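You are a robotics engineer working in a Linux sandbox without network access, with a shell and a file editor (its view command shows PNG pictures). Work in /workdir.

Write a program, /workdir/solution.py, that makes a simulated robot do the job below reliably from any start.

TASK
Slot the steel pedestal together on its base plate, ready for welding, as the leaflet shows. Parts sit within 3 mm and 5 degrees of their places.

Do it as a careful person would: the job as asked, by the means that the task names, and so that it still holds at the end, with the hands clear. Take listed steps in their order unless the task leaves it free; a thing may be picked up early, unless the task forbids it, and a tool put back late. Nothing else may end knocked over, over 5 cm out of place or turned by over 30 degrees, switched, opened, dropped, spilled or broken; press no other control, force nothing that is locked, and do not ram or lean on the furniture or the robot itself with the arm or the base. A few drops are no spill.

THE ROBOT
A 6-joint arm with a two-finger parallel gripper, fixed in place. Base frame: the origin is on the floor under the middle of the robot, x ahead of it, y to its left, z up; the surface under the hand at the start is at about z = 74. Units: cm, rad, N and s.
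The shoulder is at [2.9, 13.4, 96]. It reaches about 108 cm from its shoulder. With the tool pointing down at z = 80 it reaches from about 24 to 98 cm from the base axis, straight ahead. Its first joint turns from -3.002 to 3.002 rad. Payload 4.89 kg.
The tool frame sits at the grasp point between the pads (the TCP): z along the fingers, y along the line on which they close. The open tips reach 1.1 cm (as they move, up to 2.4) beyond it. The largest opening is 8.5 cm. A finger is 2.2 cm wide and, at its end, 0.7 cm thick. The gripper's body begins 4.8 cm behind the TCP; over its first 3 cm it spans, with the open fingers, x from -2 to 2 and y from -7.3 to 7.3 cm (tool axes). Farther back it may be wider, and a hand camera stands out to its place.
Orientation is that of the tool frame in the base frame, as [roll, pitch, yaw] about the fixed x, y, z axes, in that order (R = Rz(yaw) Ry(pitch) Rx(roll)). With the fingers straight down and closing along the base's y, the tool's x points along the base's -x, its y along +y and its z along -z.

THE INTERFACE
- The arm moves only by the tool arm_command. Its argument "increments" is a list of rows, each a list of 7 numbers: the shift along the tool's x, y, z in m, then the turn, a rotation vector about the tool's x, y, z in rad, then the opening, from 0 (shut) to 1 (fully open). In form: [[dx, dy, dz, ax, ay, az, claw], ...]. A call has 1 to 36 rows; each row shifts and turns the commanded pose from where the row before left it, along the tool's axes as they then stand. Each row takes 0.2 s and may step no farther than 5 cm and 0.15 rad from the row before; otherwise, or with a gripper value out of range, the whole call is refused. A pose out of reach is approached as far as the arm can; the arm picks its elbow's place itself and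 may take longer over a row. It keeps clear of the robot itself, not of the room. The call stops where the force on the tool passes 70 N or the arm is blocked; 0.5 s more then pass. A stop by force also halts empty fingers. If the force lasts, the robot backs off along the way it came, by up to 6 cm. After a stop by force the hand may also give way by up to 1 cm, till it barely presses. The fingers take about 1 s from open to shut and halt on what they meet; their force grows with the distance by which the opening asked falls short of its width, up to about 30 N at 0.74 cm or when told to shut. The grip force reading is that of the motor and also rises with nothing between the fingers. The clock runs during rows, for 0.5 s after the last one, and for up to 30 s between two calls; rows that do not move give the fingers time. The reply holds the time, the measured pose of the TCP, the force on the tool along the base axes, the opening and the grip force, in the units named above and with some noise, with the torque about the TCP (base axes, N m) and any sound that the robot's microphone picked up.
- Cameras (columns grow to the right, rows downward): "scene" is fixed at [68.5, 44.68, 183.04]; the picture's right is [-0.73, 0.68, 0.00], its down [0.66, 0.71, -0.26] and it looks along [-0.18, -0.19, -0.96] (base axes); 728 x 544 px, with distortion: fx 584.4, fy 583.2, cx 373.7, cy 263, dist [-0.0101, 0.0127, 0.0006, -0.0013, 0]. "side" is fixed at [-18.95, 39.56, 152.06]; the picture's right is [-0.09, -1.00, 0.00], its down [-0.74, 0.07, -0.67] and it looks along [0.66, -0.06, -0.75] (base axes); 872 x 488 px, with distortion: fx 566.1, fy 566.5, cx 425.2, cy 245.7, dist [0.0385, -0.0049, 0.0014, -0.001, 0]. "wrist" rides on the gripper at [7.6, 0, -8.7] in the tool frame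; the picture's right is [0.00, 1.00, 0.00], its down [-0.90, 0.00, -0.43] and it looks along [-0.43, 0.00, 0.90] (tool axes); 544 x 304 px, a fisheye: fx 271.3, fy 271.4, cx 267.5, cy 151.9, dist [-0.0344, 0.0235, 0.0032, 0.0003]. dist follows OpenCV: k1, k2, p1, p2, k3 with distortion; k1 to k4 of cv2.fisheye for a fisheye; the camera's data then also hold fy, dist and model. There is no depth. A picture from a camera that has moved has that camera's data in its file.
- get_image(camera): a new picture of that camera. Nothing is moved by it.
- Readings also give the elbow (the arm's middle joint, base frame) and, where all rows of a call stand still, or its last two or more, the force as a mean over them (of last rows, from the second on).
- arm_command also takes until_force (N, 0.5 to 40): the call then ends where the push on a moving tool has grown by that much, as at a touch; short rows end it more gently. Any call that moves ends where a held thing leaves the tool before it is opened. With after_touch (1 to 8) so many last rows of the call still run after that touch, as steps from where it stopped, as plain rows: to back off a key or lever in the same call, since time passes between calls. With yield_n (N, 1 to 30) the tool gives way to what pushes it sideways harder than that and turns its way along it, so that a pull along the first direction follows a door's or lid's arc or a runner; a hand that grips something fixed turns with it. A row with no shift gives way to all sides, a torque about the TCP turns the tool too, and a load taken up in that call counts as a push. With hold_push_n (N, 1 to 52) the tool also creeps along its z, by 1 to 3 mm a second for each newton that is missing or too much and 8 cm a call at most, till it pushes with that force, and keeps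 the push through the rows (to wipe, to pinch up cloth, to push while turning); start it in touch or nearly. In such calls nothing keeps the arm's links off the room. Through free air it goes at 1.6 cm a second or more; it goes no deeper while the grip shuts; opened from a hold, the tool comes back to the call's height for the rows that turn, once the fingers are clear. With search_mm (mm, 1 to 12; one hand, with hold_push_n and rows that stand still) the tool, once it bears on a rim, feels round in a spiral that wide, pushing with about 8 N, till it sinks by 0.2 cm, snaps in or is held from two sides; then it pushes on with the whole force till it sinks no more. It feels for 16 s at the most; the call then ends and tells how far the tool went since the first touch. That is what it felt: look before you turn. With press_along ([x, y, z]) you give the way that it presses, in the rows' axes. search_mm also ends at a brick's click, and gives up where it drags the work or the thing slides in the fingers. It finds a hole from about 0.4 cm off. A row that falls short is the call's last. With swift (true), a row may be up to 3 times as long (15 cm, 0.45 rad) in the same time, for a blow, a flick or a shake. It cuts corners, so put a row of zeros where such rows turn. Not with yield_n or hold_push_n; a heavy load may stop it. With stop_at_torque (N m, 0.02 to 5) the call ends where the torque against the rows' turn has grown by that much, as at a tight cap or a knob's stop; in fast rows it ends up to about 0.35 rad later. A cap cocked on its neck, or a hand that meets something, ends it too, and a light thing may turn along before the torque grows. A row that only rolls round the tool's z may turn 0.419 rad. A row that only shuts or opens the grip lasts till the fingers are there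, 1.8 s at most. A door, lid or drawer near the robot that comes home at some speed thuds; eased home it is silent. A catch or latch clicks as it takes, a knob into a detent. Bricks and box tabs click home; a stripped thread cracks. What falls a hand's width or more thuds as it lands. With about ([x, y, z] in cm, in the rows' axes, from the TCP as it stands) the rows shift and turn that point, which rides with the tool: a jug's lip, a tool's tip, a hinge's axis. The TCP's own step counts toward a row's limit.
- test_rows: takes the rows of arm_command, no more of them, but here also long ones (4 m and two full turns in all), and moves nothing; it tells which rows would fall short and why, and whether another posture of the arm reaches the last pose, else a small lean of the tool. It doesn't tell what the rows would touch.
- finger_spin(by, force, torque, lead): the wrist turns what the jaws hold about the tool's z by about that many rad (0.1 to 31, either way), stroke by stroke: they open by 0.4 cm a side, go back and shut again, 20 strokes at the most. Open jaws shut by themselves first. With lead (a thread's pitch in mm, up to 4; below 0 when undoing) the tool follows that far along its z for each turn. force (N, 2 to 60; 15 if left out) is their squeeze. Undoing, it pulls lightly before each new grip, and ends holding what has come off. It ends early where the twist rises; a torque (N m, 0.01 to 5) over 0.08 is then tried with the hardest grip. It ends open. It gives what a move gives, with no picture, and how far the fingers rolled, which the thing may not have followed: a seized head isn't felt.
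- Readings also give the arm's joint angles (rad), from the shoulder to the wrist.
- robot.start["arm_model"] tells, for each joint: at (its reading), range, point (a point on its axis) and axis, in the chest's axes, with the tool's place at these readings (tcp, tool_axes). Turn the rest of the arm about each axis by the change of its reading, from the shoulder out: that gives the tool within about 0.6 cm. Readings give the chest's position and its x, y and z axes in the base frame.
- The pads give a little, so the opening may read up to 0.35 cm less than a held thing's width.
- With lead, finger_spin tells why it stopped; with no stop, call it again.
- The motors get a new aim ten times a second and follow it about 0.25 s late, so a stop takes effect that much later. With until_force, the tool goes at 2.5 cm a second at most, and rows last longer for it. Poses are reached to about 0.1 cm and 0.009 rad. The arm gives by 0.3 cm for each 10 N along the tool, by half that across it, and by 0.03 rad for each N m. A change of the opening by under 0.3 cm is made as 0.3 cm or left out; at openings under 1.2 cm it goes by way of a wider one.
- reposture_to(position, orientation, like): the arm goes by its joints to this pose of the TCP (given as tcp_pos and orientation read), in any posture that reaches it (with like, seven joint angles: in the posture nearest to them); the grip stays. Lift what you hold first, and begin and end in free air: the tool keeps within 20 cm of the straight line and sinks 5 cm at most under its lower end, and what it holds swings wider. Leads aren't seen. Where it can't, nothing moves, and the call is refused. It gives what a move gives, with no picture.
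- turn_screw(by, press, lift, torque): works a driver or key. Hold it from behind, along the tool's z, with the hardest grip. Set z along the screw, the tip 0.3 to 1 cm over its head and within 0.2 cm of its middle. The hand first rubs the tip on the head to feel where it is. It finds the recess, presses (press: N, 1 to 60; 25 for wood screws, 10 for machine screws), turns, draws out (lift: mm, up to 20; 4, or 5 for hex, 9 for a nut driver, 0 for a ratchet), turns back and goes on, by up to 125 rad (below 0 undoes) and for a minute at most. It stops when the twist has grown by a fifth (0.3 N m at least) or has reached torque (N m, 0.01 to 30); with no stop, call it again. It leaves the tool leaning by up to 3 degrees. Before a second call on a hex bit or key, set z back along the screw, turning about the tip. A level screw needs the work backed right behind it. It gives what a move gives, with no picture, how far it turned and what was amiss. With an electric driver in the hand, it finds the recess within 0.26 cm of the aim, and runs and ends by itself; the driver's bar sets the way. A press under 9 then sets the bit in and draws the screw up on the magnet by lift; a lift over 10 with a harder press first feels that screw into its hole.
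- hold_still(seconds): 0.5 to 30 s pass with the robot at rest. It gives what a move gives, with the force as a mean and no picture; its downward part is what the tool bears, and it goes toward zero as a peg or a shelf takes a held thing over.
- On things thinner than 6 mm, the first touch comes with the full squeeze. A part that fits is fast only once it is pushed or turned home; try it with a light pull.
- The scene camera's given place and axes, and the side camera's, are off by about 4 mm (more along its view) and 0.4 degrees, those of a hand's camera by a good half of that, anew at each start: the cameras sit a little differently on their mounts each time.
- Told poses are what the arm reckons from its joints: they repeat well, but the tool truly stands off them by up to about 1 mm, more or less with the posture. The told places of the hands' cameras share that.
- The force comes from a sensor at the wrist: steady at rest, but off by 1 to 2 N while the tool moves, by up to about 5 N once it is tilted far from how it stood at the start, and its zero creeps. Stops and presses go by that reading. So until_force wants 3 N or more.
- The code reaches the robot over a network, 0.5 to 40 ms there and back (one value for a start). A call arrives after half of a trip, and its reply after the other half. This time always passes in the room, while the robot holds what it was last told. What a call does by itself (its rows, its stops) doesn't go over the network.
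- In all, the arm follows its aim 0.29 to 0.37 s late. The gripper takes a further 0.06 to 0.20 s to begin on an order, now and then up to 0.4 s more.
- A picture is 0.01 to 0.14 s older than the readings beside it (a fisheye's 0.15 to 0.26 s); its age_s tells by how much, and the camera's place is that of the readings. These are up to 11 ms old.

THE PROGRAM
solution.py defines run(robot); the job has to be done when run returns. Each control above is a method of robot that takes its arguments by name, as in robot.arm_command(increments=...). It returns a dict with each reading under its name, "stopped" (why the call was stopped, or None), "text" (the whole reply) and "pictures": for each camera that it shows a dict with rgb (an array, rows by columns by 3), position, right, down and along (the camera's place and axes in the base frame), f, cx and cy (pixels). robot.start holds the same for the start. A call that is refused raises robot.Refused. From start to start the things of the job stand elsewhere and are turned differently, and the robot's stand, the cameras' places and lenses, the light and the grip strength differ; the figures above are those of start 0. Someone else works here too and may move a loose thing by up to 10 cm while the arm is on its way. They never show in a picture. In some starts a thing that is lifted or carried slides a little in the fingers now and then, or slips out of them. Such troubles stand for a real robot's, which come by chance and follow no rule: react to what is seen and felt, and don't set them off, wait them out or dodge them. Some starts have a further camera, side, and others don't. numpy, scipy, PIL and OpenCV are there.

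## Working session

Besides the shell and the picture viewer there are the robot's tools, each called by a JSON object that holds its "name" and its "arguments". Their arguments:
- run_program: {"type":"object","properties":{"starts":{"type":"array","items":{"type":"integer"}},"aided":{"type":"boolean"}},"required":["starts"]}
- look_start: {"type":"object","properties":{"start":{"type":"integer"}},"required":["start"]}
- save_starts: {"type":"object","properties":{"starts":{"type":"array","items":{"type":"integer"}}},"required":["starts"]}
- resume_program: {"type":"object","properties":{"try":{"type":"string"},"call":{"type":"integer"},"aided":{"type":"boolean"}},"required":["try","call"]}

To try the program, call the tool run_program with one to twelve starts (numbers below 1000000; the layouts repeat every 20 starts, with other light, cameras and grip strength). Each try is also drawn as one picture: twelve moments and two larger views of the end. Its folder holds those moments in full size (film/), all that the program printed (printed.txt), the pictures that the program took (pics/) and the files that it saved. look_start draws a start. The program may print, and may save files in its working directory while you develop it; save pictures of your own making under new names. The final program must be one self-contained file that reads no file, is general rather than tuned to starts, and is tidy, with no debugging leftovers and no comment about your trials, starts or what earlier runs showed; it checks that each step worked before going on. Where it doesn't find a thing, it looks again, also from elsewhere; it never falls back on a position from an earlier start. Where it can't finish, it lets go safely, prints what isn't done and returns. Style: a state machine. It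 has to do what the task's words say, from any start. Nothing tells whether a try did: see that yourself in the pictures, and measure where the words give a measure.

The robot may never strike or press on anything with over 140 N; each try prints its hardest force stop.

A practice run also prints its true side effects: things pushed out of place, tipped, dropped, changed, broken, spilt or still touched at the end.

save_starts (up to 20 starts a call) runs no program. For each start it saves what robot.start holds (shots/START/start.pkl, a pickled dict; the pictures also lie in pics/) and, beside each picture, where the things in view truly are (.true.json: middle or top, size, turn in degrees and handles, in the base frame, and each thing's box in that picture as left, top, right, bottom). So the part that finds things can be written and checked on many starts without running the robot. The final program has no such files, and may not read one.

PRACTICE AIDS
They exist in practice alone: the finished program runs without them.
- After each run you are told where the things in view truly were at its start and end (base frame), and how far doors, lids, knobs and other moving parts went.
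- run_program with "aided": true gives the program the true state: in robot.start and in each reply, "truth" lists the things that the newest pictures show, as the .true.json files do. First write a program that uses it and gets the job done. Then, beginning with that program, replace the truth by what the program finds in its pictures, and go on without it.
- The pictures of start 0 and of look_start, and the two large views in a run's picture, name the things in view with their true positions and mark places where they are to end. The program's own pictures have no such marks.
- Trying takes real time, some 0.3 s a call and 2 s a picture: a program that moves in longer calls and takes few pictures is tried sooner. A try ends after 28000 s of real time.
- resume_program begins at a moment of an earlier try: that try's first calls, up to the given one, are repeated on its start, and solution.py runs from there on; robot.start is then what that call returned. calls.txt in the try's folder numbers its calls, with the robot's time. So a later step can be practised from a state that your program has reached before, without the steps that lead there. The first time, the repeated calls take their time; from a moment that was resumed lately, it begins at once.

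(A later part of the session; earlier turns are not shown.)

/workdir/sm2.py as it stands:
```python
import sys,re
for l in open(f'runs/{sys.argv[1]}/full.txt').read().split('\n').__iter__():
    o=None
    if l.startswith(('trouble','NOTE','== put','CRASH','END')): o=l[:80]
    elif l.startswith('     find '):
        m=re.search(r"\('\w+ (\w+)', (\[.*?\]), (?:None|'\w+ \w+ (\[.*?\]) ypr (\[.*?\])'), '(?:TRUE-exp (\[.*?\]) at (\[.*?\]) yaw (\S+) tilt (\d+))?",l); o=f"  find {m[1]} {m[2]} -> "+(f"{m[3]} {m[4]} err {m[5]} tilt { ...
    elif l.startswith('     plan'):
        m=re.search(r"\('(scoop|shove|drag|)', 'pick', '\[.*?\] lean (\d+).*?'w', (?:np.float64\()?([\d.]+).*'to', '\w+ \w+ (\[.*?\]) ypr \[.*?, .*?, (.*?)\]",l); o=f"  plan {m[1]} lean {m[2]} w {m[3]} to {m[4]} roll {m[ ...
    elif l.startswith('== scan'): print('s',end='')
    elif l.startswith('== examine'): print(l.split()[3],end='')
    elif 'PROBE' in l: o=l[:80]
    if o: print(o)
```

{"name": "run_program", "arguments": {"starts": [35,42,43,44,45,46,47,48,49,50,51,52], "aided": true}}

```text
start 35: the program ran to its end; ended at 941 s after 531 calls; force stops 0; side effects: none; picture: runs/024_start35/film.png
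truly, at the start (base frame, cm): long web middle [20.5, 71.4, 77.7], turned -45.0 degrees; long web middle [17.0, 67.9, 77.7], turned -45.0 degrees; cross rib middle [57.6, 34.3, 76.9], turned -45.0 degrees; cross rib middle [54.1, 30.8, 76.9], turned -45.0 degrees; cross rib middle [50.6, 27.2, 76.9], turned -45.0 degrees; end plate middle [8.5, 66.5, 77.4], turned -45.0 degrees; end plate middle [15.5, 59.4, 77.4], turned -45.0 degrees; slotted top plate middle [48.4, 18.0, 76.6], turned -45.0 degrees; wide bush middle [53.5, 53.8, 75.2], turned -19.0 degrees; wide bush middle [79.5, 30.0, 75.2], turned 18.0 degrees; lifting lug middle [4.6, 61.2, 76.8], turned -45.0 degrees; lifting lug middle [10.2, 55.5, 76.8], turned -45.0 degrees; corner boss middle [49.0, 6.8, 75.2], turned -113.0 degrees; corner boss middle [69.3, 14.2, 75.2], turned 1.0 degrees; corner boss middle [35.5, 31.0, 75.2], turned -64.0 degrees; corner boss middle [74.4, 31.0, 75.2], turned -144.0 degrees
truly, at the end (base frame, cm): long web middle [33.9, 45.3, 77.3], turned -45.0 degrees; long web middle [36.7, 48.1, 77.3], turned -45.0 degrees; cross rib middle [31.4, 50.5, 77.5], turned 45.0 degrees; cross rib middle [35.3, 46.7, 77.5], turned 45.0 degrees; cross rib middle [39.2, 42.8, 77.5], turned 45.0 degrees; end plate middle [40.8, 41.2, 77.0], turned -135.0 degrees; end plate middle [29.8, 52.2, 77.0], turned -135.0 degrees; slotted top plate middle [35.3, 46.7, 80.2], turned -45.0 degrees; wide bush middle [37.3, 44.7, 80.8], turned -16.0 degrees; wide bush middle [33.4, 48.7, 80.8], turned 47.0 degrees; lifting lug middle [40.3, 41.8, 81.9], turned -135.0 degrees; lifting lug middle [30.4, 51.6, 81.9], turned -135.0 degrees; corner boss middle [46.3, 43.1, 75.3], turned -80.0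 degrees; corner boss middle [31.7, 57.6, 75.3], turned 55.0 degrees; corner boss middle [24.4, 50.3, 75.3], turned -44.0 degrees; corner boss middle [39.0, 35.7, 75.3], turned 24.0 degrees
END real 1027 s; calls 531 pics 120 left []

start 42: the program ran to its end; ended at 968 s after 396 calls; force stops 0; side effects: none; picture: runs/024_start42/film.png
truly, at the start (base frame, cm): long web middle [31.1, 60.8, 77.7], turned -45.0 degrees; long web middle [27.6, 57.3, 77.7], turned -45.0 degrees; cross rib middle [68.2, 23.7, 76.9], turned -45.0 degrees; cross rib middle [64.7, 20.2, 76.9], turned -45.0 degrees; cross rib middle [61.2, 16.6, 76.9], turned -45.0 degrees; end plate middle [19.1, 55.9, 77.4], turned -45.0 degrees; end plate middle [26.2, 48.8, 77.4], turned -45.0 degrees; slotted top plate middle [59.0, 7.4, 76.6], turned -45.0 degrees; wide bush middle [52.0, 49.1, 75.2], turned 174.0 degrees; wide bush middle [82.2, 30.7, 75.2], turned -117.0 degrees; lifting lug middle [15.2, 50.6, 76.8], turned -45.0 degrees; lifting lug middle [20.9, 44.9, 76.8], turned -45.0 degrees; corner boss middle [39.4, 25.8, 75.2], turned -24.0 degrees; corner boss middle [84.3, 11.5, 75.2], turned 65.0 degrees; corner boss middle [53.7, 2.1, 75.2], turned -159.0 degrees; corner boss middle [69.5, 31.7, 75.2], turned -105.0 degrees
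truly, at the end (base frame, cm): long web middle [44.5, 34.6, 77.3], turned -45.0 degrees; long web middle [47.4, 37.5, 77.3], turned -45.0 degrees; cross rib middle [68.4, 23.9, 76.9], turned -45.0 degrees; cross rib middle [63.7, 23.2, 75.6], turned -39.0 degrees; cross rib middle [49.8, 32.2, 77.5], turned 45.0 degrees; end plate middle [19.1, 55.9, 77.4], turned -45.0 degrees; end plate middle [26.2, 48.8, 77.4], turned -45.0 degrees; slotted top plate middle [59.0, 7.4, 76.6], turned -45.0 degrees; wide bush middle [52.0, 49.1, 75.2], turned 174.0 degrees; wide bush middle [82.2, 30.7, 75.2], turned -117.0 degrees; lifting lug middle [15.2, 50.6, 76.8], turned -45.0 degrees; lifting lug middle [20.9, 44.9, 76.8], turned -45.0 degrees; corner boss middle [39.4, 25.8, 75.2], turned -24.0 degrees; corner boss middle [84.3, 11.5, 75.2], turned 65.0 degrees; corner boss middle [53.7, 2.1, 75.2], turned -159.0 degrees; corner boss middle [69.5, 31.7, 75.2], turned -105.0 degrees
END real 1141 s; calls 396 pics 125 left ['cross rib', 'cross rib', 'end plate', 'end plate', 'top plate', 'wide bush', 'wide bush

start 43: the program ran to its end; ended at 1000 s after 576 calls; force stops 0; side effects: none; picture: runs/024_start43/film.png
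truly, at the start (base frame, cm): long web middle [31.1, 67.9, 77.7], turned -45.0 degrees; long web middle [27.6, 64.3, 77.7], turned -45.0 degrees; cross rib middle [68.2, 30.8, 76.9], turned -45.0 degrees; cross rib middle [64.7, 27.2, 76.9], turned -45.0 degrees; cross rib middle [61.2, 23.7, 76.9], turned -45.0 degrees; end plate middle [19.1, 62.9, 77.4], turned -45.0 degrees; end plate middle [26.2, 55.9, 77.4], turned -45.0 degrees; slotted top plate middle [59.0, 14.5, 76.6], turned -45.0 degrees; wide bush middle [46.4, 26.5, 75.2], turned 55.0 degrees; wide bush middle [91.8, 19.3, 75.2], turned 125.0 degrees; lifting lug middle [15.2, 57.6, 76.8], turned -45.0 degrees; lifting lug middle [20.9, 52.0, 76.8], turned -45.0 degrees; corner boss middle [83.8, 30.1, 75.2], turned 40.0 degrees; corner boss middle [87.3, 27.5, 75.2], turned 75.0 degrees; corner boss middle [78.2, 42.6, 75.2], turned 54.0 degrees; corner boss middle [69.3, 3.0, 75.2], turned 110.0 degrees
truly, at the end (base frame, cm): long web middle [44.5, 41.7, 77.3], turned -45.0 degrees; long web middle [47.4, 44.6, 77.3], turned -45.0 degrees; cross rib middle [42.1, 47.0, 77.5], turned 45.0 degrees; cross rib middle [46.0, 43.1, 77.5], turned 45.0 degrees; cross rib middle [49.9, 39.2, 77.5], turned 45.0 degrees; end plate middle [51.4, 37.6, 77.0], turned -135.0 degrees; end plate middle [40.5, 48.6, 77.0], turned -135.0 degrees; slotted top plate middle [46.0, 43.1, 80.2], turned -45.0 degrees; wide bush middle [44.1, 45.1, 80.8], turned 75.0 degrees; wide bush middle [48.0, 41.2, 80.8], turned 155.0 degrees; lifting lug middle [50.9, 38.2, 81.9], turned -135.0 degrees; lifting lug middle [41.1, 48.1, 81.9], turned -135.0 degrees; corner boss middle [49.6, 32.2, 75.3], turned 68.0 degrees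; corner boss middle [42.3, 54.1, 75.3], turned 115.0 degrees; corner boss middle [56.9, 39.5, 75.3], turned 63.0 degrees; corner boss middle [35.0, 46.7, 75.3], turned 157.0 degrees
END real 980 s; calls 576 pics 145 left []

start 44: the program ran to its end; ended at 924 s after 551 calls; force stops 0; side effects: none; picture: runs/024_start44/film.png
truly, at the start (base frame, cm): long web middle [31.1, 75.0, 77.7], turned -45.0 degrees; long web middle [27.6, 71.4, 77.7], turned -45.0 degrees; cross rib middle [68.2, 37.8, 76.9], turned -45.0 degrees; cross rib middle [64.7, 34.3, 76.9], turned -45.0 degrees; cross rib middle [61.2, 30.8, 76.9], turned -45.0 degrees; end plate middle [19.1, 70.0, 77.4], turned -45.0 degrees; end plate middle [26.2, 62.9, 77.4], turned -45.0 degrees; slotted top plate middle [59.0, 21.6, 76.6], turned -45.0 degrees; wide bush middle [56.1, 11.5, 75.2], turned 18.0 degrees; wide bush middle [41.8, 30.4, 75.2], turned -35.0 degrees; lifting lug middle [15.2, 64.7, 76.8], turned -45.0 degrees; lifting lug middle [20.9, 59.0, 76.8], turned -45.0 degrees; corner boss middle [70.2, 6.8, 75.2], turned 51.0 degrees; corner boss middle [88.1, 39.3, 75.2], turned -145.0 degrees; corner boss middle [45.9, 26.5, 75.2], turned -1.0 degrees; corner boss middle [43.7, 37.4, 75.2], turned 92.0 degrees
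truly, at the end (base frame, cm): long web middle [44.5, 48.8, 77.3], turned -45.0 degrees; long web middle [47.4, 51.6, 77.3], turned -45.0 degrees; cross rib middle [42.1, 54.1, 77.5], turned 45.0 degrees; cross rib middle [46.0, 50.2, 77.5], turned 45.0 degrees; cross rib middle [49.8, 46.3, 77.5], turned 45.0 degrees; end plate middle [51.5, 44.7, 77.0], turned -135.0 degrees; end plate middle [40.5, 55.7, 77.0], turned -136.0 degrees; slotted top plate middle [45.9, 50.2, 80.2], turned -45.0 degrees; wide bush middle [47.9, 48.3, 80.8], turned 59.0 degrees; wide bush middle [44.0, 52.2, 80.8], turned -17.0 degrees; lifting lug middle [50.9, 45.3, 81.9], turned -135.0 degrees; lifting lug middle [41.0, 55.1, 81.9], turned -135.0 degrees; corner boss middle [42.4, 61.1, 75.3], turned 111.0 degrees; corner boss middle [49.6, 39.3, 75.3], turned -128.0 degrees; corner boss middle [35.0, 53.8, 75.3], turned 33.0 degrees; corner boss middle [57.0, 46.6, 75.3], turned 90.0 degrees
END real 1027 s; calls 551 pics 113 left []

start 45: the program ran to its end; ended at 761 s after 426 calls; force stops 0; side effects: none; picture: runs/024_start45/film.png
truly, at the start (base frame, cm): long web middle [38.2, 60.8, 77.7], turned -45.0 degrees; long web middle [34.6, 57.3, 77.7], turned -45.0 degrees; cross rib middle [75.3, 23.7, 76.9], turned -45.0 degrees; cross rib middle [71.8, 20.2, 76.9], turned -45.0 degrees; cross rib middle [68.2, 16.6, 76.9], turned -45.0 degrees; end plate middle [26.2, 55.9, 77.4], turned -45.0 degrees; end plate middle [33.2, 48.8, 77.4], turned -45.0 degrees; slotted top plate middle [66.1, 7.4, 76.6], turned -45.0 degrees; wide bush middle [80.5, 27.2, 75.2], turned -40.0 degrees; wide bush middle [54.1, 8.4, 75.2], turned -90.0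 degrees; lifting lug middle [22.3, 50.6, 76.8], turned -45.0 degrees; lifting lug middle [27.9, 44.9, 76.8], turned -45.0 degrees; corner boss middle [92.9, 15.3, 75.2], turned -144.0 degrees; corner boss middle [62.8, 1.9, 75.2], turned 26.0 degrees; corner boss middle [88.7, 20.9, 75.2], turned -19.0 degrees; corner boss middle [78.9, -0.7, 75.2], turned -141.0 degrees
truly, at the end (base frame, cm): long web middle [51.6, 34.7, 77.3], turned -45.0 degrees; long web middle [54.4, 37.5, 77.3], turned -45.0 degrees; cross rib middle [49.1, 40.0, 77.5], turned 45.0 degrees; cross rib middle [53.0, 36.1, 77.5], turned 45.0 degrees; cross rib middle [56.9, 32.2, 77.5], turned 45.0 degrees; end plate middle [58.5, 30.6, 77.0], turned -135.0 degrees; end plate middle [47.5, 41.5, 77.0], turned -135.0 degrees; slotted top plate middle [53.0, 36.1, 80.2], turned -45.0 degrees; wide bush middle [51.1, 38.0, 80.8], turned -24.0 degrees; wide bush middle [55.0, 34.1, 80.8], turned -62.0 degrees; lifting lug middle [58.0, 31.2, 81.9], turned -135.0 degrees; lifting lug middle [48.1, 41.1, 81.9], turned -135.0 degrees; corner boss middle [64.0, 32.5, 75.3], turned -134.0 degrees; corner boss middle [49.4, 47.1, 75.3], turned 66.0 degrees; corner boss middle [42.1, 39.6, 75.3], turned 10.0 degrees; corner boss middle [56.7, 25.1, 75.3], turned -82.0 degrees
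END real 853 s; calls 426 pics 88 left []

start 46: the program ran to its end; ended at 754 s after 434 calls; force stops 0; side effects: none; picture: runs/024_start46/film.png
truly, at the start (base frame, cm): long web middle [31.1, 60.8, 77.7], turned -45.0 degrees; long web middle [27.6, 57.3, 77.7], turned -45.0 degrees; cross rib middle [68.2, 23.7, 76.9], turned -45.0 degrees; cross rib middle [64.7, 20.2, 76.9], turned -45.0 degrees; cross rib middle [61.2, 16.6, 76.9], turned -45.0 degrees; end plate middle [19.1, 55.9, 77.4], turned -45.0 degrees; end plate middle [26.2, 48.8, 77.4], turned -45.0 degrees; slotted top plate middle [59.0, 7.4, 76.6], turned -45.0 degrees; wide bush middle [80.5, 2.2, 75.2], turned 57.0 degrees; wide bush middle [70.5, 30.3, 75.2], turned -144.0 degrees; lifting lug middle [15.2, 50.6, 76.8], turned -45.0 degrees; lifting lug middle [20.9, 44.9, 76.8], turned -45.0 degrees; corner boss middle [77.3, 30.3, 75.2], turned -113.0 degrees; corner boss middle [81.6, 20.4, 75.2], turned 40.0 degrees; corner boss middle [55.4, 25.0, 75.2], turned -33.0 degrees; corner boss middle [82.0, -3.2, 75.2], turned 33.0 degrees
truly, at the end (base frame, cm): long web middle [44.5, 34.7, 77.3], turned -45.0 degrees; long web middle [47.4, 37.5, 77.3], turned -45.0 degrees; cross rib middle [42.1, 40.0, 77.5], turned 45.0 degrees; cross rib middle [45.9, 36.1, 77.5], turned 45.0 degrees; cross rib middle [49.8, 32.2, 77.5], turned 45.0 degrees; end plate middle [51.4, 30.6, 77.0], turned -135.0 degrees; end plate middle [40.4, 41.6, 77.0], turned -135.0 degrees; slotted top plate middle [46.0, 36.1, 80.2], turned -45.0 degrees; wide bush middle [47.9, 34.1, 80.8], turned 88.0 degrees; wide bush middle [44.0, 38.1, 80.8], turned -132.0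 degrees; lifting lug middle [50.9, 31.1, 81.9], turned -135.0 degrees; lifting lug middle [41.0, 41.0, 81.9], turned -135.0 degrees; corner boss middle [42.3, 47.1, 75.3], turned -83.0 degrees; corner boss middle [56.9, 32.5, 75.3], turned 53.0 degrees; corner boss middle [49.5, 25.1, 75.3], turned 27.0 degrees; corner boss middle [35.0, 39.7, 75.3], turned 74.0 degrees
END real 890 s; calls 434 pics 96 left []

start 47: the program ran to its end; ended at 769 s after 454 calls; force stops 0; side effects: none; picture: runs/024_start47/film.png
truly, at the start (base frame, cm): long web middle [34.6, 57.3, 77.7], turned -45.0 degrees; long web middle [31.1, 53.7, 77.7], turned -45.0 degrees; cross rib middle [71.8, 20.2, 76.9], turned -45.0 degrees; cross rib middle [68.2, 16.6, 76.9], turned -45.0 degrees; cross rib middle [64.7, 13.1, 76.9], turned -45.0 degrees; end plate middle [22.6, 52.3, 77.4], turned -45.0 degrees; end plate middle [29.7, 45.3, 77.4], turned -45.0 degrees; slotted top plate middle [62.6, 3.9, 76.6], turned -45.0 degrees; wide bush middle [84.6, 5.2, 75.2], turned 136.0 degrees; wide bush middle [37.3, 24.3, 75.2], turned -55.0 degrees; lifting lug middle [18.7, 47.0, 76.8], turned -45.0 degrees; lifting lug middle [24.4, 41.4, 76.8], turned -45.0 degrees; corner boss middle [84.7, 22.1, 75.2], turned -147.0 degrees; corner boss middle [88.7, 0.0, 75.2], turned 146.0 degrees; corner boss middle [46.4, 11.8, 75.2], turned -7.0 degrees; corner boss middle [46.0, 20.3, 75.2], turned -55.0 degrees
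truly, at the end (base frame, cm): long web middle [48.1, 31.1, 77.3], turned -45.0 degrees; long web middle [50.9, 33.9, 77.3], turned -45.0 degrees; cross rib middle [45.6, 36.4, 77.5], turned 45.0 degrees; cross rib middle [49.5, 32.5, 77.5], turned 45.0 degrees; cross rib middle [53.4, 28.6, 77.5], turned 45.0 degrees; end plate middle [55.0, 27.0, 77.0], turned -135.0 degrees; end plate middle [44.0, 38.0, 77.0], turned -135.0 degrees; slotted top plate middle [49.5, 32.5, 80.2], turned -45.0 degrees; wide bush middle [51.5, 30.6, 80.8], turned 167.0 degrees; wide bush middle [47.6, 34.5, 80.8], turned -42.0 degrees; lifting lug middle [54.5, 27.6, 81.9], turned -135.0 degrees; lifting lug middle [44.5, 37.5, 81.9], turned -135.0 degrees; corner boss middle [53.1, 21.5, 75.3], turned -107.0 degrees; corner boss middle [38.6, 36.1, 75.3], turned -176.0 degrees; corner boss middle [45.9, 43.5, 75.3], turned 43.0 degrees; corner boss middle [60.5, 28.9, 75.3], turned -46.0 degrees
END real 824 s; calls 454 pics 96 left []

start 48: the program ran to its end; ended at 974 s after 569 calls; force stops 0; side effects: none; picture: runs/024_start48/film.png
truly, at the start (base frame, cm): long web middle [27.6, 71.4, 77.7], turned -45.0 degrees; long web middle [24.0, 67.9, 77.7], turned -45.0 degrees; cross rib middle [64.7, 34.3, 76.9], turned -45.0 degrees; cross rib middle [61.2, 30.8, 76.9], turned -45.0 degrees; cross rib middle [57.6, 27.2, 76.9], turned -45.0 degrees; end plate middle [15.5, 66.5, 77.4], turned -45.0 degrees; end plate middle [22.6, 59.4, 77.4], turned -45.0 degrees; slotted top plate middle [55.5, 18.0, 76.6], turned -45.0 degrees; wide bush middle [84.9, 16.8, 75.2], turned 92.0 degrees; wide bush middle [68.7, 37.0, 75.2], turned -24.0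 degrees; lifting lug middle [11.7, 61.2, 76.8], turned -45.0 degrees; lifting lug middle [17.3, 55.5, 76.8], turned -45.0 degrees; corner boss middle [63.6, 47.0, 75.2], turned 98.0 degrees; corner boss middle [42.6, 21.9, 75.2], turned 92.0 degrees; corner boss middle [67.0, 8.3, 75.2], turned -118.0 degrees; corner boss middle [77.8, 31.1, 75.2], turned -131.0 degrees
truly, at the end (base frame, cm): long web middle [41.0, 45.3, 77.3], turned -45.0 degrees; long web middle [43.9, 48.1, 77.3], turned -45.0 degrees; cross rib middle [38.6, 50.6, 77.5], turned -135.0 degrees; cross rib middle [42.5, 46.7, 77.5], turned 45.0 degrees; cross rib middle [46.4, 42.8, 77.5], turned 45.0 degrees; end plate middle [47.9, 41.2, 77.0], turned -135.0 degrees; end plate middle [36.9, 52.2, 77.0], turned -135.0 degrees; slotted top plate middle [42.4, 46.7, 80.2], turned -45.0 degrees; wide bush middle [44.4, 44.8, 80.8], turned 121.0 degrees; wide bush middle [40.5, 48.7, 80.8], turned -9.0 degrees; lifting lug middle [47.4, 41.7, 81.9], turned -135.0 degrees; lifting lug middle [37.5, 51.7, 81.9], turned -135.0 degrees; corner boss middle [31.5, 50.3, 75.3], turned 120.0 degrees; corner boss middle [46.0, 35.7, 75.3], turned 111.0 degrees; corner boss middle [53.4, 43.1, 75.3], turned -87.0 degrees; corner boss middle [38.8, 57.6, 75.3], turned -87.0 degrees
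END real 943 s; calls 569 pics 115 left []

start 49: the program ran to its end; ended at 722 s after 433 calls; force stops 0; side effects: none; picture: runs/024_start49/film.png
truly, at the start (base frame, cm): long web middle [41.7, 71.4, 77.7], turned -45.0 degrees; long web middle [38.2, 67.9, 77.7], turned -45.0 degrees; cross rib middle [78.8, 34.3, 76.9], turned -45.0 degrees; cross rib middle [75.3, 30.8, 76.9], turned -45.0 degrees; cross rib middle [71.8, 27.2, 76.9], turned -45.0 degrees; end plate middle [29.7, 66.5, 77.4], turned -45.0 degrees; end plate middle [36.8, 59.4, 77.4], turned -45.0 degrees; slotted top plate middle [69.6, 18.0, 76.6], turned -45.0 degrees; wide bush middle [80.8, 41.4, 75.2], turned -162.0 degrees; wide bush middle [91.3, 43.9, 75.2], turned -61.0 degrees; lifting lug middle [25.8, 61.2, 76.8], turned -45.0 degrees; lifting lug middle [31.5, 55.5, 76.8], turned -45.0 degrees; corner boss middle [87.9, 11.6, 75.2], turned -46.0 degrees; corner boss middle [65.4, 34.9, 75.2], turned 75.0 degrees; corner boss middle [46.0, 40.8, 75.2], turned -162.0 degrees; corner boss middle [65.6, 11.3, 75.2], turned -23.0 degrees
truly, at the end (base frame, cm): long web middle [55.2, 45.2, 77.3], turned -45.0 degrees; long web middle [58.0, 48.1, 77.3], turned -45.0 degrees; cross rib middle [52.7, 50.6, 77.5], turned 45.0 degrees; cross rib middle [56.6, 46.7, 77.5], turned 45.0 degrees; cross rib middle [60.4, 42.8, 77.5], turned 45.0 degrees; end plate middle [62.1, 41.2, 77.0], turned -135.0 degrees; end plate middle [51.1, 52.1, 77.0], turned -135.0 degrees; slotted top plate middle [56.6, 46.7, 80.2], turned -45.0 degrees; wide bush middle [54.6, 48.6, 80.8], turned -144.0 degrees; wide bush middle [58.6, 44.8, 80.8], turned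 -52.0 degrees; lifting lug middle [61.5, 41.8, 81.9], turned -135.0 degrees; lifting lug middle [51.6, 51.7, 81.9], turned -135.0 degrees; corner boss middle [67.6, 43.1, 75.3], turned -19.0 degrees; corner boss middle [52.9, 57.6, 75.3], turned 137.0 degrees; corner boss middle [45.6, 50.3, 75.3], turned -155.0 degrees; corner boss middle [60.2, 35.7, 75.3], turned 26.0 degrees
END real 838 s; calls 433 pics 93 left []

start 50: the program ran to its end; ended at 760 s after 437 calls; force stops 0; side effects: none; picture: runs/024_start50/film.png
truly, at the start (base frame, cm): long web middle [20.5, 71.4, 77.7], turned -45.0 degrees; long web middle [17.0, 67.9, 77.7], turned -45.0 degrees; cross rib middle [57.6, 34.3, 76.9], turned -45.0 degrees; cross rib middle [54.1, 30.8, 76.9], turned -45.0 degrees; cross rib middle [50.6, 27.2, 76.9], turned -45.0 degrees; end plate middle [8.5, 66.5, 77.4], turned -45.0 degrees; end plate middle [15.5, 59.4, 77.4], turned -45.0 degrees; slotted top plate middle [48.4, 18.0, 76.6], turned -45.0 degrees; wide bush middle [57.4, 39.9, 75.2], turned 112.0 degrees; wide bush middle [63.4, 34.3, 75.2], turned -30.0 degrees; lifting lug middle [4.6, 61.2, 76.8], turned -45.0 degrees; lifting lug middle [10.2, 55.5, 76.8], turned -45.0 degrees; corner boss middle [73.8, 42.0, 75.2], turned 26.0 degrees; corner boss middle [70.4, 28.8, 75.2], turned 170.0 degrees; corner boss middle [60.4, 7.9, 75.2], turned -5.0 degrees; corner boss middle [45.1, 11.4, 75.2], turned 92.0 degrees
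truly, at the end (base frame, cm): long web middle [34.0, 45.3, 77.3], turned -45.0 degrees; long web middle [36.8, 48.1, 77.3], turned -45.0 degrees; cross rib middle [31.5, 50.6, 77.5], turned 45.0 degrees; cross rib middle [35.4, 46.7, 77.5], turned 45.0 degrees; cross rib middle [39.2, 42.8, 77.5], turned 45.0 degrees; end plate middle [40.9, 41.2, 77.0], turned -135.0 degrees; end plate middle [29.9, 52.2, 77.0], turned -135.0 degrees; slotted top plate middle [35.4, 46.7, 80.2], turned -45.0 degrees; wide bush middle [37.3, 44.8, 80.8], turned 122.0 degrees; wide bush middle [33.4, 48.7, 80.8], turned -13.0 degrees; lifting lug middle [40.4, 41.8, 81.9], turned -135.0 degrees; lifting lug middle [30.5, 51.6, 81.9], turned -135.0 degrees; corner boss middle [46.4, 43.1, 75.3], turned 6.0 degrees; corner boss middle [31.8, 57.6, 75.3], turned -148.0 degrees; corner boss middle [39.0, 35.7, 75.3], turned 44.0 degrees; corner boss middle [24.4, 50.3, 75.3], turned 110.0 degrees
END real 824 s; calls 437 pics 94 left []

start 51: the program ran to its end; ended at 1011 s after 600 calls; force stops 0; side effects: none; picture: runs/024_start51/film.png
truly, at the start (base frame, cm): long web middle [34.6, 64.4, 77.7], turned -45.0 degrees; long web middle [31.1, 60.8, 77.7], turned -45.0 degrees; cross rib middle [71.8, 27.2, 76.9], turned -45.0 degrees; cross rib middle [68.2, 23.7, 76.9], turned -45.0 degrees; cross rib middle [64.7, 20.2, 76.9], turned -45.0 degrees; end plate middle [22.6, 59.4, 77.4], turned -45.0 degrees; end plate middle [29.7, 52.3, 77.4], turned -45.0 degrees; slotted top plate middle [62.6, 11.0, 76.6], turned -45.0 degrees; wide bush middle [51.1, 22.2, 75.2], turned -156.0 degrees; wide bush middle [58.9, 3.3, 75.2], turned -115.0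 degrees; lifting lug middle [18.7, 54.1, 76.8], turned -45.0 degrees; lifting lug middle [24.4, 48.4, 76.8], turned -45.0 degrees; corner boss middle [83.9, 8.0, 75.2], turned -53.0 degrees; corner boss middle [91.3, 16.5, 75.2], turned 132.0 degrees; corner boss middle [44.5, 28.6, 75.2], turned -124.0 degrees; corner boss middle [63.7, 31.6, 75.2], turned 110.0 degrees
truly, at the end (base frame, cm): long web middle [48.1, 38.2, 77.3], turned -45.0 degrees; long web middle [50.9, 41.0, 77.3], turned -45.0 degrees; cross rib middle [45.5, 43.5, 77.5], turned 45.0 degrees; cross rib middle [49.5, 39.6, 77.5], turned 45.0 degrees; cross rib middle [53.4, 35.7, 77.5], turned 45.0 degrees; end plate middle [55.0, 34.1, 77.0], turned -135.0 degrees; end plate middle [44.0, 45.1, 77.0], turned -135.0 degrees; slotted top plate middle [49.5, 39.6, 80.2], turned -45.0 degrees; wide bush middle [51.5, 37.7, 80.8], turned -141.0 degrees; wide bush middle [47.5, 41.6, 80.8], turned -69.0 degrees; lifting lug middle [54.4, 34.7, 81.9], turned 45.0 degrees; lifting lug middle [44.5, 44.6, 81.9], turned -135.0 degrees; corner boss middle [45.9, 50.6, 75.3], turned -1.0 degrees; corner boss middle [38.5, 43.3, 75.3], turned 163.0 degrees; corner boss middle [60.4, 36.1, 75.3], turned -123.0 degrees; corner boss middle [53.1, 28.6, 75.3], turned 87.0 degrees
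END real 1044 s; calls 600 pics 137 left []

start 52: the program ran to its end; ended at 785 s after 478 calls; force stops 0; side effects: none; picture: runs/024_start52/film.png
truly, at the start (base frame, cm): long web middle [27.6, 64.4, 77.7], turned -45.0 degrees; long web middle [24.0, 60.8, 77.7], turned -45.0 degrees; cross rib middle [64.7, 27.2, 76.9], turned -45.0 degrees; cross rib middle [61.2, 23.7, 76.9], turned -45.0 degrees; cross rib middle [57.6, 20.2, 76.9], turned -45.0 degrees; end plate middle [15.5, 59.4, 77.4], turned -45.0 degrees; end plate middle [22.6, 52.3, 77.4], turned -45.0 degrees; slotted top plate middle [55.5, 11.0, 76.6], turned -45.0 degrees; wide bush middle [46.3, 9.8, 75.2], turned 89.0 degrees; wide bush middle [38.7, 26.7, 75.2], turned -48.0 degrees; lifting lug middle [11.7, 54.1, 76.8], turned -45.0 degrees; lifting lug middle [17.3, 48.4, 76.8], turned -45.0 degrees; corner boss middle [72.4, 30.6, 75.2], turned 7.0 degrees; corner boss middle [78.4, 26.6, 75.2], turned 49.0 degrees; corner boss middle [56.6, 41.6, 75.2], turned 156.0 degrees; corner boss middle [54.1, 1.6, 75.2], turned 30.0 degrees
truly, at the end (base frame, cm): long web middle [41.0, 38.2, 77.3], turned -45.0 degrees; long web middle [43.8, 41.0, 77.3], turned -45.0 degrees; cross rib middle [38.5, 43.5, 77.5], turned 45.0 degrees; cross rib middle [42.4, 39.6, 77.5], turned 45.0 degrees; cross rib middle [46.3, 35.7, 77.5], turned 45.0 degrees; end plate middle [47.9, 34.1, 77.0], turned -135.0 degrees; end plate middle [37.0, 45.1, 77.0], turned -135.0 degrees; slotted top plate middle [42.4, 39.6, 80.2], turned -45.0 degrees; wide bush middle [40.5, 41.5, 80.8], turned 129.0 degrees; wide bush middle [44.4, 37.7, 80.8], turned -39.0 degrees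; lifting lug middle [47.4, 34.7, 81.9], turned -135.0 degrees; lifting lug middle [37.5, 44.5, 81.9], turned -135.0 degrees; corner boss middle [31.4, 43.2, 75.3], turned 37.0 degrees; corner boss middle [38.9, 50.6, 75.3], turned 90.0 degrees; corner boss middle [53.4, 36.0, 75.3], turned 156.0 degrees; corner boss middle [46.0, 28.6, 75.3], turned 90.0 degrees
END real 881 s; calls 478 pics 108 left []
```

```bash
cd /workdir; python3 sm.py 024 | cut -c1-170 | grep -v "  plan" | head -70; python3 sm2.py 024_start42 | cut -c1-150 | tail -32
```

```text
##### 024_start35 w1 w1 r1(sl0.37) r1 r1 p1(sl0.3) p1 p1 b1 b1 l1 l1 b1 b1 b1 b1 | scans 9 exam 13 base ['([-0.04, 0.01], 0.1)'] maxF 12.9 left []
  306 trouble: stopped in row 7: the held thing left the tool; the commanded pose is now the mea
  317   found lifting lug [-28.81, -11.57, 3.3] [172.4, 0.0, 0.0] err [0.1, -0.04, -0.02] tilt 0
  326 trouble: stopped in row 6: the held thing left the tool; the commanded pose is now the mea
  337   found lifting lug [-26.22, -11.57, 3.3] [166.7, 0.0, 0.0] err [0.06, -0.04, -0.02] tilt 0
  384 trouble: stopped in row 7: the held thing left the tool; the commanded pose is now the mea
  390   found corner boss [24.15, 18.15, 1.25] [1.3, 0.0, 180.0] err [0.03, 0.08, -0.07] tilt 180
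  407   found corner boss [24.44, 4.63, 2.37] [-43.3, 0.0, 90.0] err [0.09, -0.04, 0.01] tilt 90
  424   found corner boss [24.64, -0.55, 2.65] [0.2, 0.0, 0.0] err [0.03, 0.04, -0.07] tilt 0
##### 024_start42 w1 w1 r1 | scans 8 exam 26 base [] maxF 3.2 left ['cross rib', 'cross rib', 'end plate', 'end plate', 't
  146 trouble: stopped in row 8: the held thing left the tool; the commanded pose is now the mea
  157   found cross rib [21.25, 3.53, 1.6] [-174.2, -0.0, 90.0] err [0.14, 0.11, 0.05] tilt 90
  172   found cross rib [21.53, 3.49, 1.6] [-174.2, -0.0, 90.0] err [0.07, 0.08, 0.05] tilt 90
  187   found cross rib [21.56, 3.48, 1.6] [-173.9, -0.0, 90.0] err [0.04, 0.09, 0.05] tilt 90
  202   found cross rib [21.57, 3.47, 1.6] [-174.0, -0.0, 90.0] err [0.03, 0.11, 0.05] tilt 90
  217   found cross rib [21.56, 3.47, 1.6] [-173.9, -0.0, 90.0] err [0.03, 0.1, 0.05] tilt 90
  232   found cross rib [21.57, 3.46, 1.6] [-174.0, -0.0, 90.0] err [0.03, 0.11, 0.05] tilt 90
  247   found cross rib [21.58, 3.46, 1.6] [-174.0, -0.0, 90.0] err [0.01, 0.11, 0.05] tilt 90
  262   found cross rib [21.58, 3.46, 1.6] [-173.9, -0.0, 90.0] err [0.02, 0.12, 0.05] tilt 90
  277   found cross rib [21.58, 3.45, 1.6] [-173.8, -0.0, 90.0] err [0.02, 0.12, 0.05] tilt 90
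  292   found cross rib [21.6, 3.46, 1.6] [-173.8, -0.0, 90.0] err [0.14, 0.12, 0.05] tilt 90
  307   found cross rib [21.59, 3.44, 1.6] [-173.8, -0.0, 90.0] err [0.15, 0.13, 0.05] tilt 90
  322   found cross rib [21.6, 3.44, 1.6] [-173.9, -0.0, 90.0] err [0.14, 0.13, 0.05] tilt 90
  337   found cross rib [21.61, 3.46, 1.6] [-173.9, -0.0, 90.0] err [0.13, 0.11, 0.05] tilt 90
  352   found cross rib [21.59, 3.45, 1.6] [-173.8, -0.0, 90.0] err [0.15, 0.12, 0.05] tilt 90
  367   found cross rib [21.6, 3.45, 1.6] [-173.8, -0.0, 90.0] err [0.14, 0.12, 0.05] tilt 90
  382   found cross rib [21.6, 3.45, 1.6] [-173.8, -0.0, 90.0] err [0.14, 0.12, 0.05] tilt 90
  397   found cross rib [21.6, 3.46, 1.6] [-173.9, -0.0, 90.0] err [0.14, 0.11, 0.05] tilt 90
  412   found cross rib [21.6, 3.45, 1.6] [-173.8, -0.0, 90.0] err [0.14, 0.12, 0.05] tilt 90
  427   found cross rib [21.6, 3.44, 1.6] [-173.8, -0.0, 90.0] err [0.14, 0.13, 0.05] tilt 90
##### 024_start43 w1 w1 r1 r1 r1(sl1.35) p1 p2 p1 b1 b1 l1(sl0.42) l1 b1 b1 b3[-0.07,-0.05] b1 | scans 23 exam 17 base [] maxF 3.3 left []
  291 trouble: stopped in row 9: the held thing left the tool; the commanded pose is now the mea
  310   found lifting lug [-22.37, -11.55, 3.3] [159.8, 0.0, 0.0] err [-0.13, 0.04, -0.05] tilt 0
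  338 trouble: stopped in row 11: the held thing left the tool; the commanded pose is now the me
  344   found corner boss [10.7, 5.86, 2.25] [0.0, 0.0, 0.0] err [-0.19, 0.11, -0.1] tilt 0
  412 trouble: stopped in row 10: the held thing left the tool; the commanded pose is now the me
  494   found corner boss [18.29, 6.37, 2.37] [-91.3, 0.0, 90.0] err [-0.2, -0.04, -0.02] tilt 91
  511   found corner boss [24.52, 4.5, 2.65] [5.3, 0.0, 0.0] err [-0.14, 0.06, -0.1] tilt 0
##### 024_start44 w1 w1 r1(sl1.26) r1(sl0.3) r1 p1 p1 p1 b1 b1 l1 l1(sl0.23) b1 b1 b2 b1 | scans 8 exam 11 base [] maxF 15.8 left []
  279 trouble: stopped in row 16: the held thing left the tool; the commanded pose is now the me
  285   found lifting lug [-9.82, -0.72, 1.2] [140.0, -0.0, 90.0] err [0.04, 0.01, -0.0] tilt 90
  300   found lifting lug [-9.78, 1.68, 1.2] [128.9, -0.0, 90.0] err [0.07, 0.09, -0.0] tilt 90
  315   found lifting lug [-9.57, 3.64, 1.2] [119.7, -0.0, 90.0] err [0.07, 0.04, -0.0] tilt 90
  324 trouble: stopped in row 8: the held thing left the tool; the commanded pose is now the mea
  330   found lifting lug [-19.32, 7.14, 1.6] [96.0, -0.0, 90.0] err [0.06, 0.06, -0.0] tilt 90
  347   found lifting lug [-18.11, 7.58, 1.6] [89.7, -0.0, 90.0] err [-0.02, 0.04, -0.0] tilt 90
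##### 024_start45 w1 w1 r1 r1 r1 p1 p1 p1 b1 b1 l1 l1 b1 b1 b1 b1 | scans 3 exam 6 base [] maxF 2.1 left []
##### 024_start46 w1 w1 r1 r1 r1 p1 p1 p1 b1 b1 l1 l1 b1 b1 b1 b1 | scans 4 exam 8 base [] maxF 12.8 left []
##### 024_start47 w1 w1 r1 r1(sl0.38) r1 p1 p1 p1 b1 b1 l2 l2 b1 b1 b1 b1 | scans 8 exam 7 base [] maxF 3.2 left []
##### 024_start48 w1 w1 r1 r1 r1 p1 p1 p1 b1 b1 l1 l1 b1 b1 b1 b3[-0.02,-0.03] | scans 5 exam 13 base [] maxF 9.5 left []
  151 trouble: stopped in row 7: the held thing left the tool; the commanded pose is now the mea
  162   found cross rib [21.44, 9.85, 2.21] [-174.2, 8.1, 89.3] err [-0.0, 0.04, -0.03] tilt 89
  179   found cross rib [26.44, -9.12, 3.1] [179.7, -0.0, 90.0] err [0.01, -0.01, -0.01] tilt 90
  338 trouble: stopped in row 8: the held thing left the tool; the commanded pose is now the mea
  357   found lifting lug [-25.06, -9.63, 1.6] [-177.2, -0.0, 90.0] err [0.03, 0.08, -0.01] tilt 90
  374   found lifting lug [-18.02, -9.89, 1.6] [90.2, -0.0, 90.0] err [0.07, 0.06, -0.01] tilt 90
##### 024_start49 w1 w1 r1 r1 r1 p1 p1 p1 b1 b1 l1 l1 b1 b1 b1 b1 | scans 8 exam 6 base [] maxF 12.2 left []
##### 024_start50 w1 w1 r1 r1 r1 p1 p1 p1 b1 b1 l1 l1 b1 b1 b1 b1 | scans 5 exam 7 base [] maxF 3.4 left []
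##### 024_start51 w1 w1 r1 r1(sl0.48) r1 p1 p1 p2 b1 b1 l1(sl0.29) l1 b1 b1 b1 b1 | scans 14 exam 17 base [] maxF 11.3 left []
  299 trouble: stopped in row 19: the held thing left the tool; the commanded pose is now the me
  318   found lifting lug [7.06, -10.91, 1.39] [-39.3, 88.9, -127.0] err [0.02, 0.15, 0.16] tilt 90
  333   found lifting lug [7.71, -11.72, 0.2] [-179.7, -0.0, 90.0] err [0.01, 0.18, 0.05] tilt 90
  350   found lifting lug [18.04, -6.4, 1.6] [-89.1, 0.0, 90.0] err [0.0, 0.09, 0.05] tilt 90
  425 trouble: stopped in row 4: the held thing left the tool; the commanded pose is now the mea
  466   found corner boss [45.16, 14.71, 0.97] [-96.9, 0.0, 90.0] err [-0.02, 0.09, 0.08] tilt 90
  483   found corner boss [24.37, 4.51, 2.65] [5.2, -0.0, 0.0] err [-0.03, 0.13, -0.0] tilt 0
##### 024_start52 w1 w1 r1 r1 r1 p1 p1 p1 b1 b1 l1 l1 b1 b1 b1 b1 | scans 10 exam 10 base [] maxF 3.4 left []
194  find rib [26.3, 2.0, 1.4] -> [21.57, 3.47, 1.6] [-174.0, -0.0, 90.0] err [0.03, 0.11, 0.05] tilt 90
  plan shove lean 0 w 0 to [26.35, 2.01, 1.6] roll 90.0
207  find rib [26.4, 2.0, 1.4] -> [21.56, 3.47, 1.6] [-173.9, -0.0, 90.0] err [0.03, 0.1, 0.05] tilt 90
  plan shove lean 0 w 0 to [26.35, 2.02, 1.6] roll 90.0
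220  find rib [26.3, 2.0, 1.4] -> [21.57, 3.46, 1.6] [-174.0, -0.0, 90.0] err [0.03, 0.11, 0.05] tilt 90
  plan shove lean 0 w 0 to [26.36, 2.0, 1.6] roll 90.0
233  find rib [26.4, 2.0, 1.4] -> [21.58, 3.46, 1.6] [-174.0, -0.0, 90.0] err [0.01, 0.11, 0.05] tilt 90
  plan shove lean 0 w 0 to [26.37, 2.01, 1.6] roll 90.0
246  find rib [26.4, 2.0, 1.4] -> [21.58, 3.46, 1.6] [-173.9, -0.0, 90.0] err [0.02, 0.12, 0.05] tilt 90
  plan shove lean 0 w 0 to [26.36, 2.01, 1.6] roll 90.0
259  find rib [26.4, 2.0, 1.4] -> [21.58, 3.45, 1.6] [-173.8, -0.0, 90.0] err [0.02, 0.12, 0.05] tilt 90
  plan shove lean 0 w 0 to [26.37, 2.01, 1.6] roll 90.0
272  find rib [26.4, 2.0, 1.4] -> [21.6, 3.46, 1.6] [-173.8, -0.0, 90.0] err [0.14, 0.12, 0.05] tilt 90
  plan shove lean 0 w 0 to [26.38, 2.01, 1.6] roll 90.0
285  find rib [26.4, 2.0, 1.4] -> [21.59, 3.44, 1.6] [-173.8, -0.0, 90.0] err [0.15, 0.13, 0.05] tilt 90
  plan shove lean 0 w 0 to [26.38, 2.0, 1.6] roll 90.0
298  find rib [26.4, 2.0, 1.4] -> [21.6, 3.44, 1.6] [-173.9, -0.0, 90.0] err [0.14, 0.13, 0.05] tilt 90
  plan shove lean 0 w 0 to [26.39, 2.0, 1.6] roll 90.0
311  find rib [26.4, 2.0, 1.4] -> [21.61, 3.46, 1.6] [-173.9, -0.0, 90.0] err [0.13, 0.11, 0.05] tilt 90
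  plan shove lean 0 w 0 to [26.4, 2.02, 1.6] roll 90.0
324  find rib [26.4, 2.0, 1.4] -> [21.59, 3.45, 1.6] [-173.8, -0.0, 90.0] err [0.15, 0.12, 0.05] tilt 90
  plan shove lean 0 w 0 to [26.38, 2.01, 1.6] roll 90.0
337  find rib [26.4, 2.0, 1.4] -> [21.6, 3.45, 1.6] [-173.8, -0.0, 90.0] err [0.14, 0.12, 0.05] tilt 90
  plan shove lean 0 w 0 to [26.39, 2.01, 1.6] roll 90.0
350  find rib [26.4, 2.0, 1.4] -> [21.6, 3.45, 1.6] [-173.8, -0.0, 90.0] err [0.14, 0.12, 0.05] tilt 90
  plan shove lean 0 w 0 to [26.39, 2.01, 1.6] roll 90.0
363  find rib [26.4, 2.0, 1.4] -> [21.6, 3.46, 1.6] [-173.9, -0.0, 90.0] err [0.14, 0.11, 0.05] tilt 90
  plan shove lean 0 w 0 to [26.39, 2.02, 1.6] roll 90.0
376  find rib [26.4, 2.0, 1.4] -> [21.6, 3.45, 1.6] [-173.8, -0.0, 90.0] err [0.14, 0.12, 0.05] tilt 90
  plan shove lean 0 w 0 to [26.39, 2.01, 1.6] roll 90.0
389  find rib [26.4, 2.0, 1.4] -> [21.6, 3.44, 1.6] [-173.8, -0.0, 90.0] err [0.14, 0.13, 0.05] tilt 90
END real 1141 s; calls 396 pics 125 left ['cross rib', 'cross rib', 'end plate',
```

```bash
cd /workdir; ls; wc -l src/*; cat build.sh; ls runs | tail -30
```

```text
build.sh
cam.py
cw.py
e1.py
ed.py
edge.py
ev_find.py
exp7.py
fit1.py
fit2.py
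fit3.py
fit4.py
fit5.py
he7.npy
ins.py
lg.py
mkres.py
mont.py
off.py
off2.py
pics
pl.py
q1.py
q10.py
q11.py
q12.py
q13.py
q14.py
q15.py
q16.py
q17.py
q18.py
q19.py
q2.py
q20.py
q21.py
q3.py
q8.py
q9.py
r1.py
r2.py
r3.py
r4.py
r5.py
r6.py
r7.py
runs
shots
sm.py
sm2.py
solution.py
src
src_v1
src_v1b
src_v2a
src_v2b
src_v3a
src_v3b
start0
sum.py
t1.py
t2.py
t3.py
t4.py
t5.py
t6.py
t7.py
t8.py
truth.py
v
x_cfg.py
x_drop.py
x_frame.py
x_pat.py
x_pocket.py
x_res.py
x_scoop.py
xbase.py
   96 src/dev.py
  281 src/p1_base.py
   91 src/p2_find.py
  241 src/p3_parts.py
  162 src/p4_arm.py
  349 src/p5_plan.py
  474 src/p6_job.py
 1694 total
#!/bin/bash
# build.sh dev [extra files] | final
cd /workdir; cat src/p[1-9]_*.py > solution.py
if [ "$1" != final ]; then cat src/dev.py >> solution.py; shift; for f in "$@"; do cat $f >> solution.py; done; fi
python3 -c "import ast;ast.parse(open('solution.py').read())" && wc -l solution.py
019_start29
019_start30
019_start31
020_start21
020_start24
020_start32
020_start33
020_start34
020_start35
020_start36
020_start37
020_start38
020_start39
020_start40
020_start41
021_start36
022_start36
023_start36
024_start35
024_start42
024_start43
024_start44
024_start45
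024_start46
024_start47
024_start48
024_start49
024_start50
024_start51
024_start52
```

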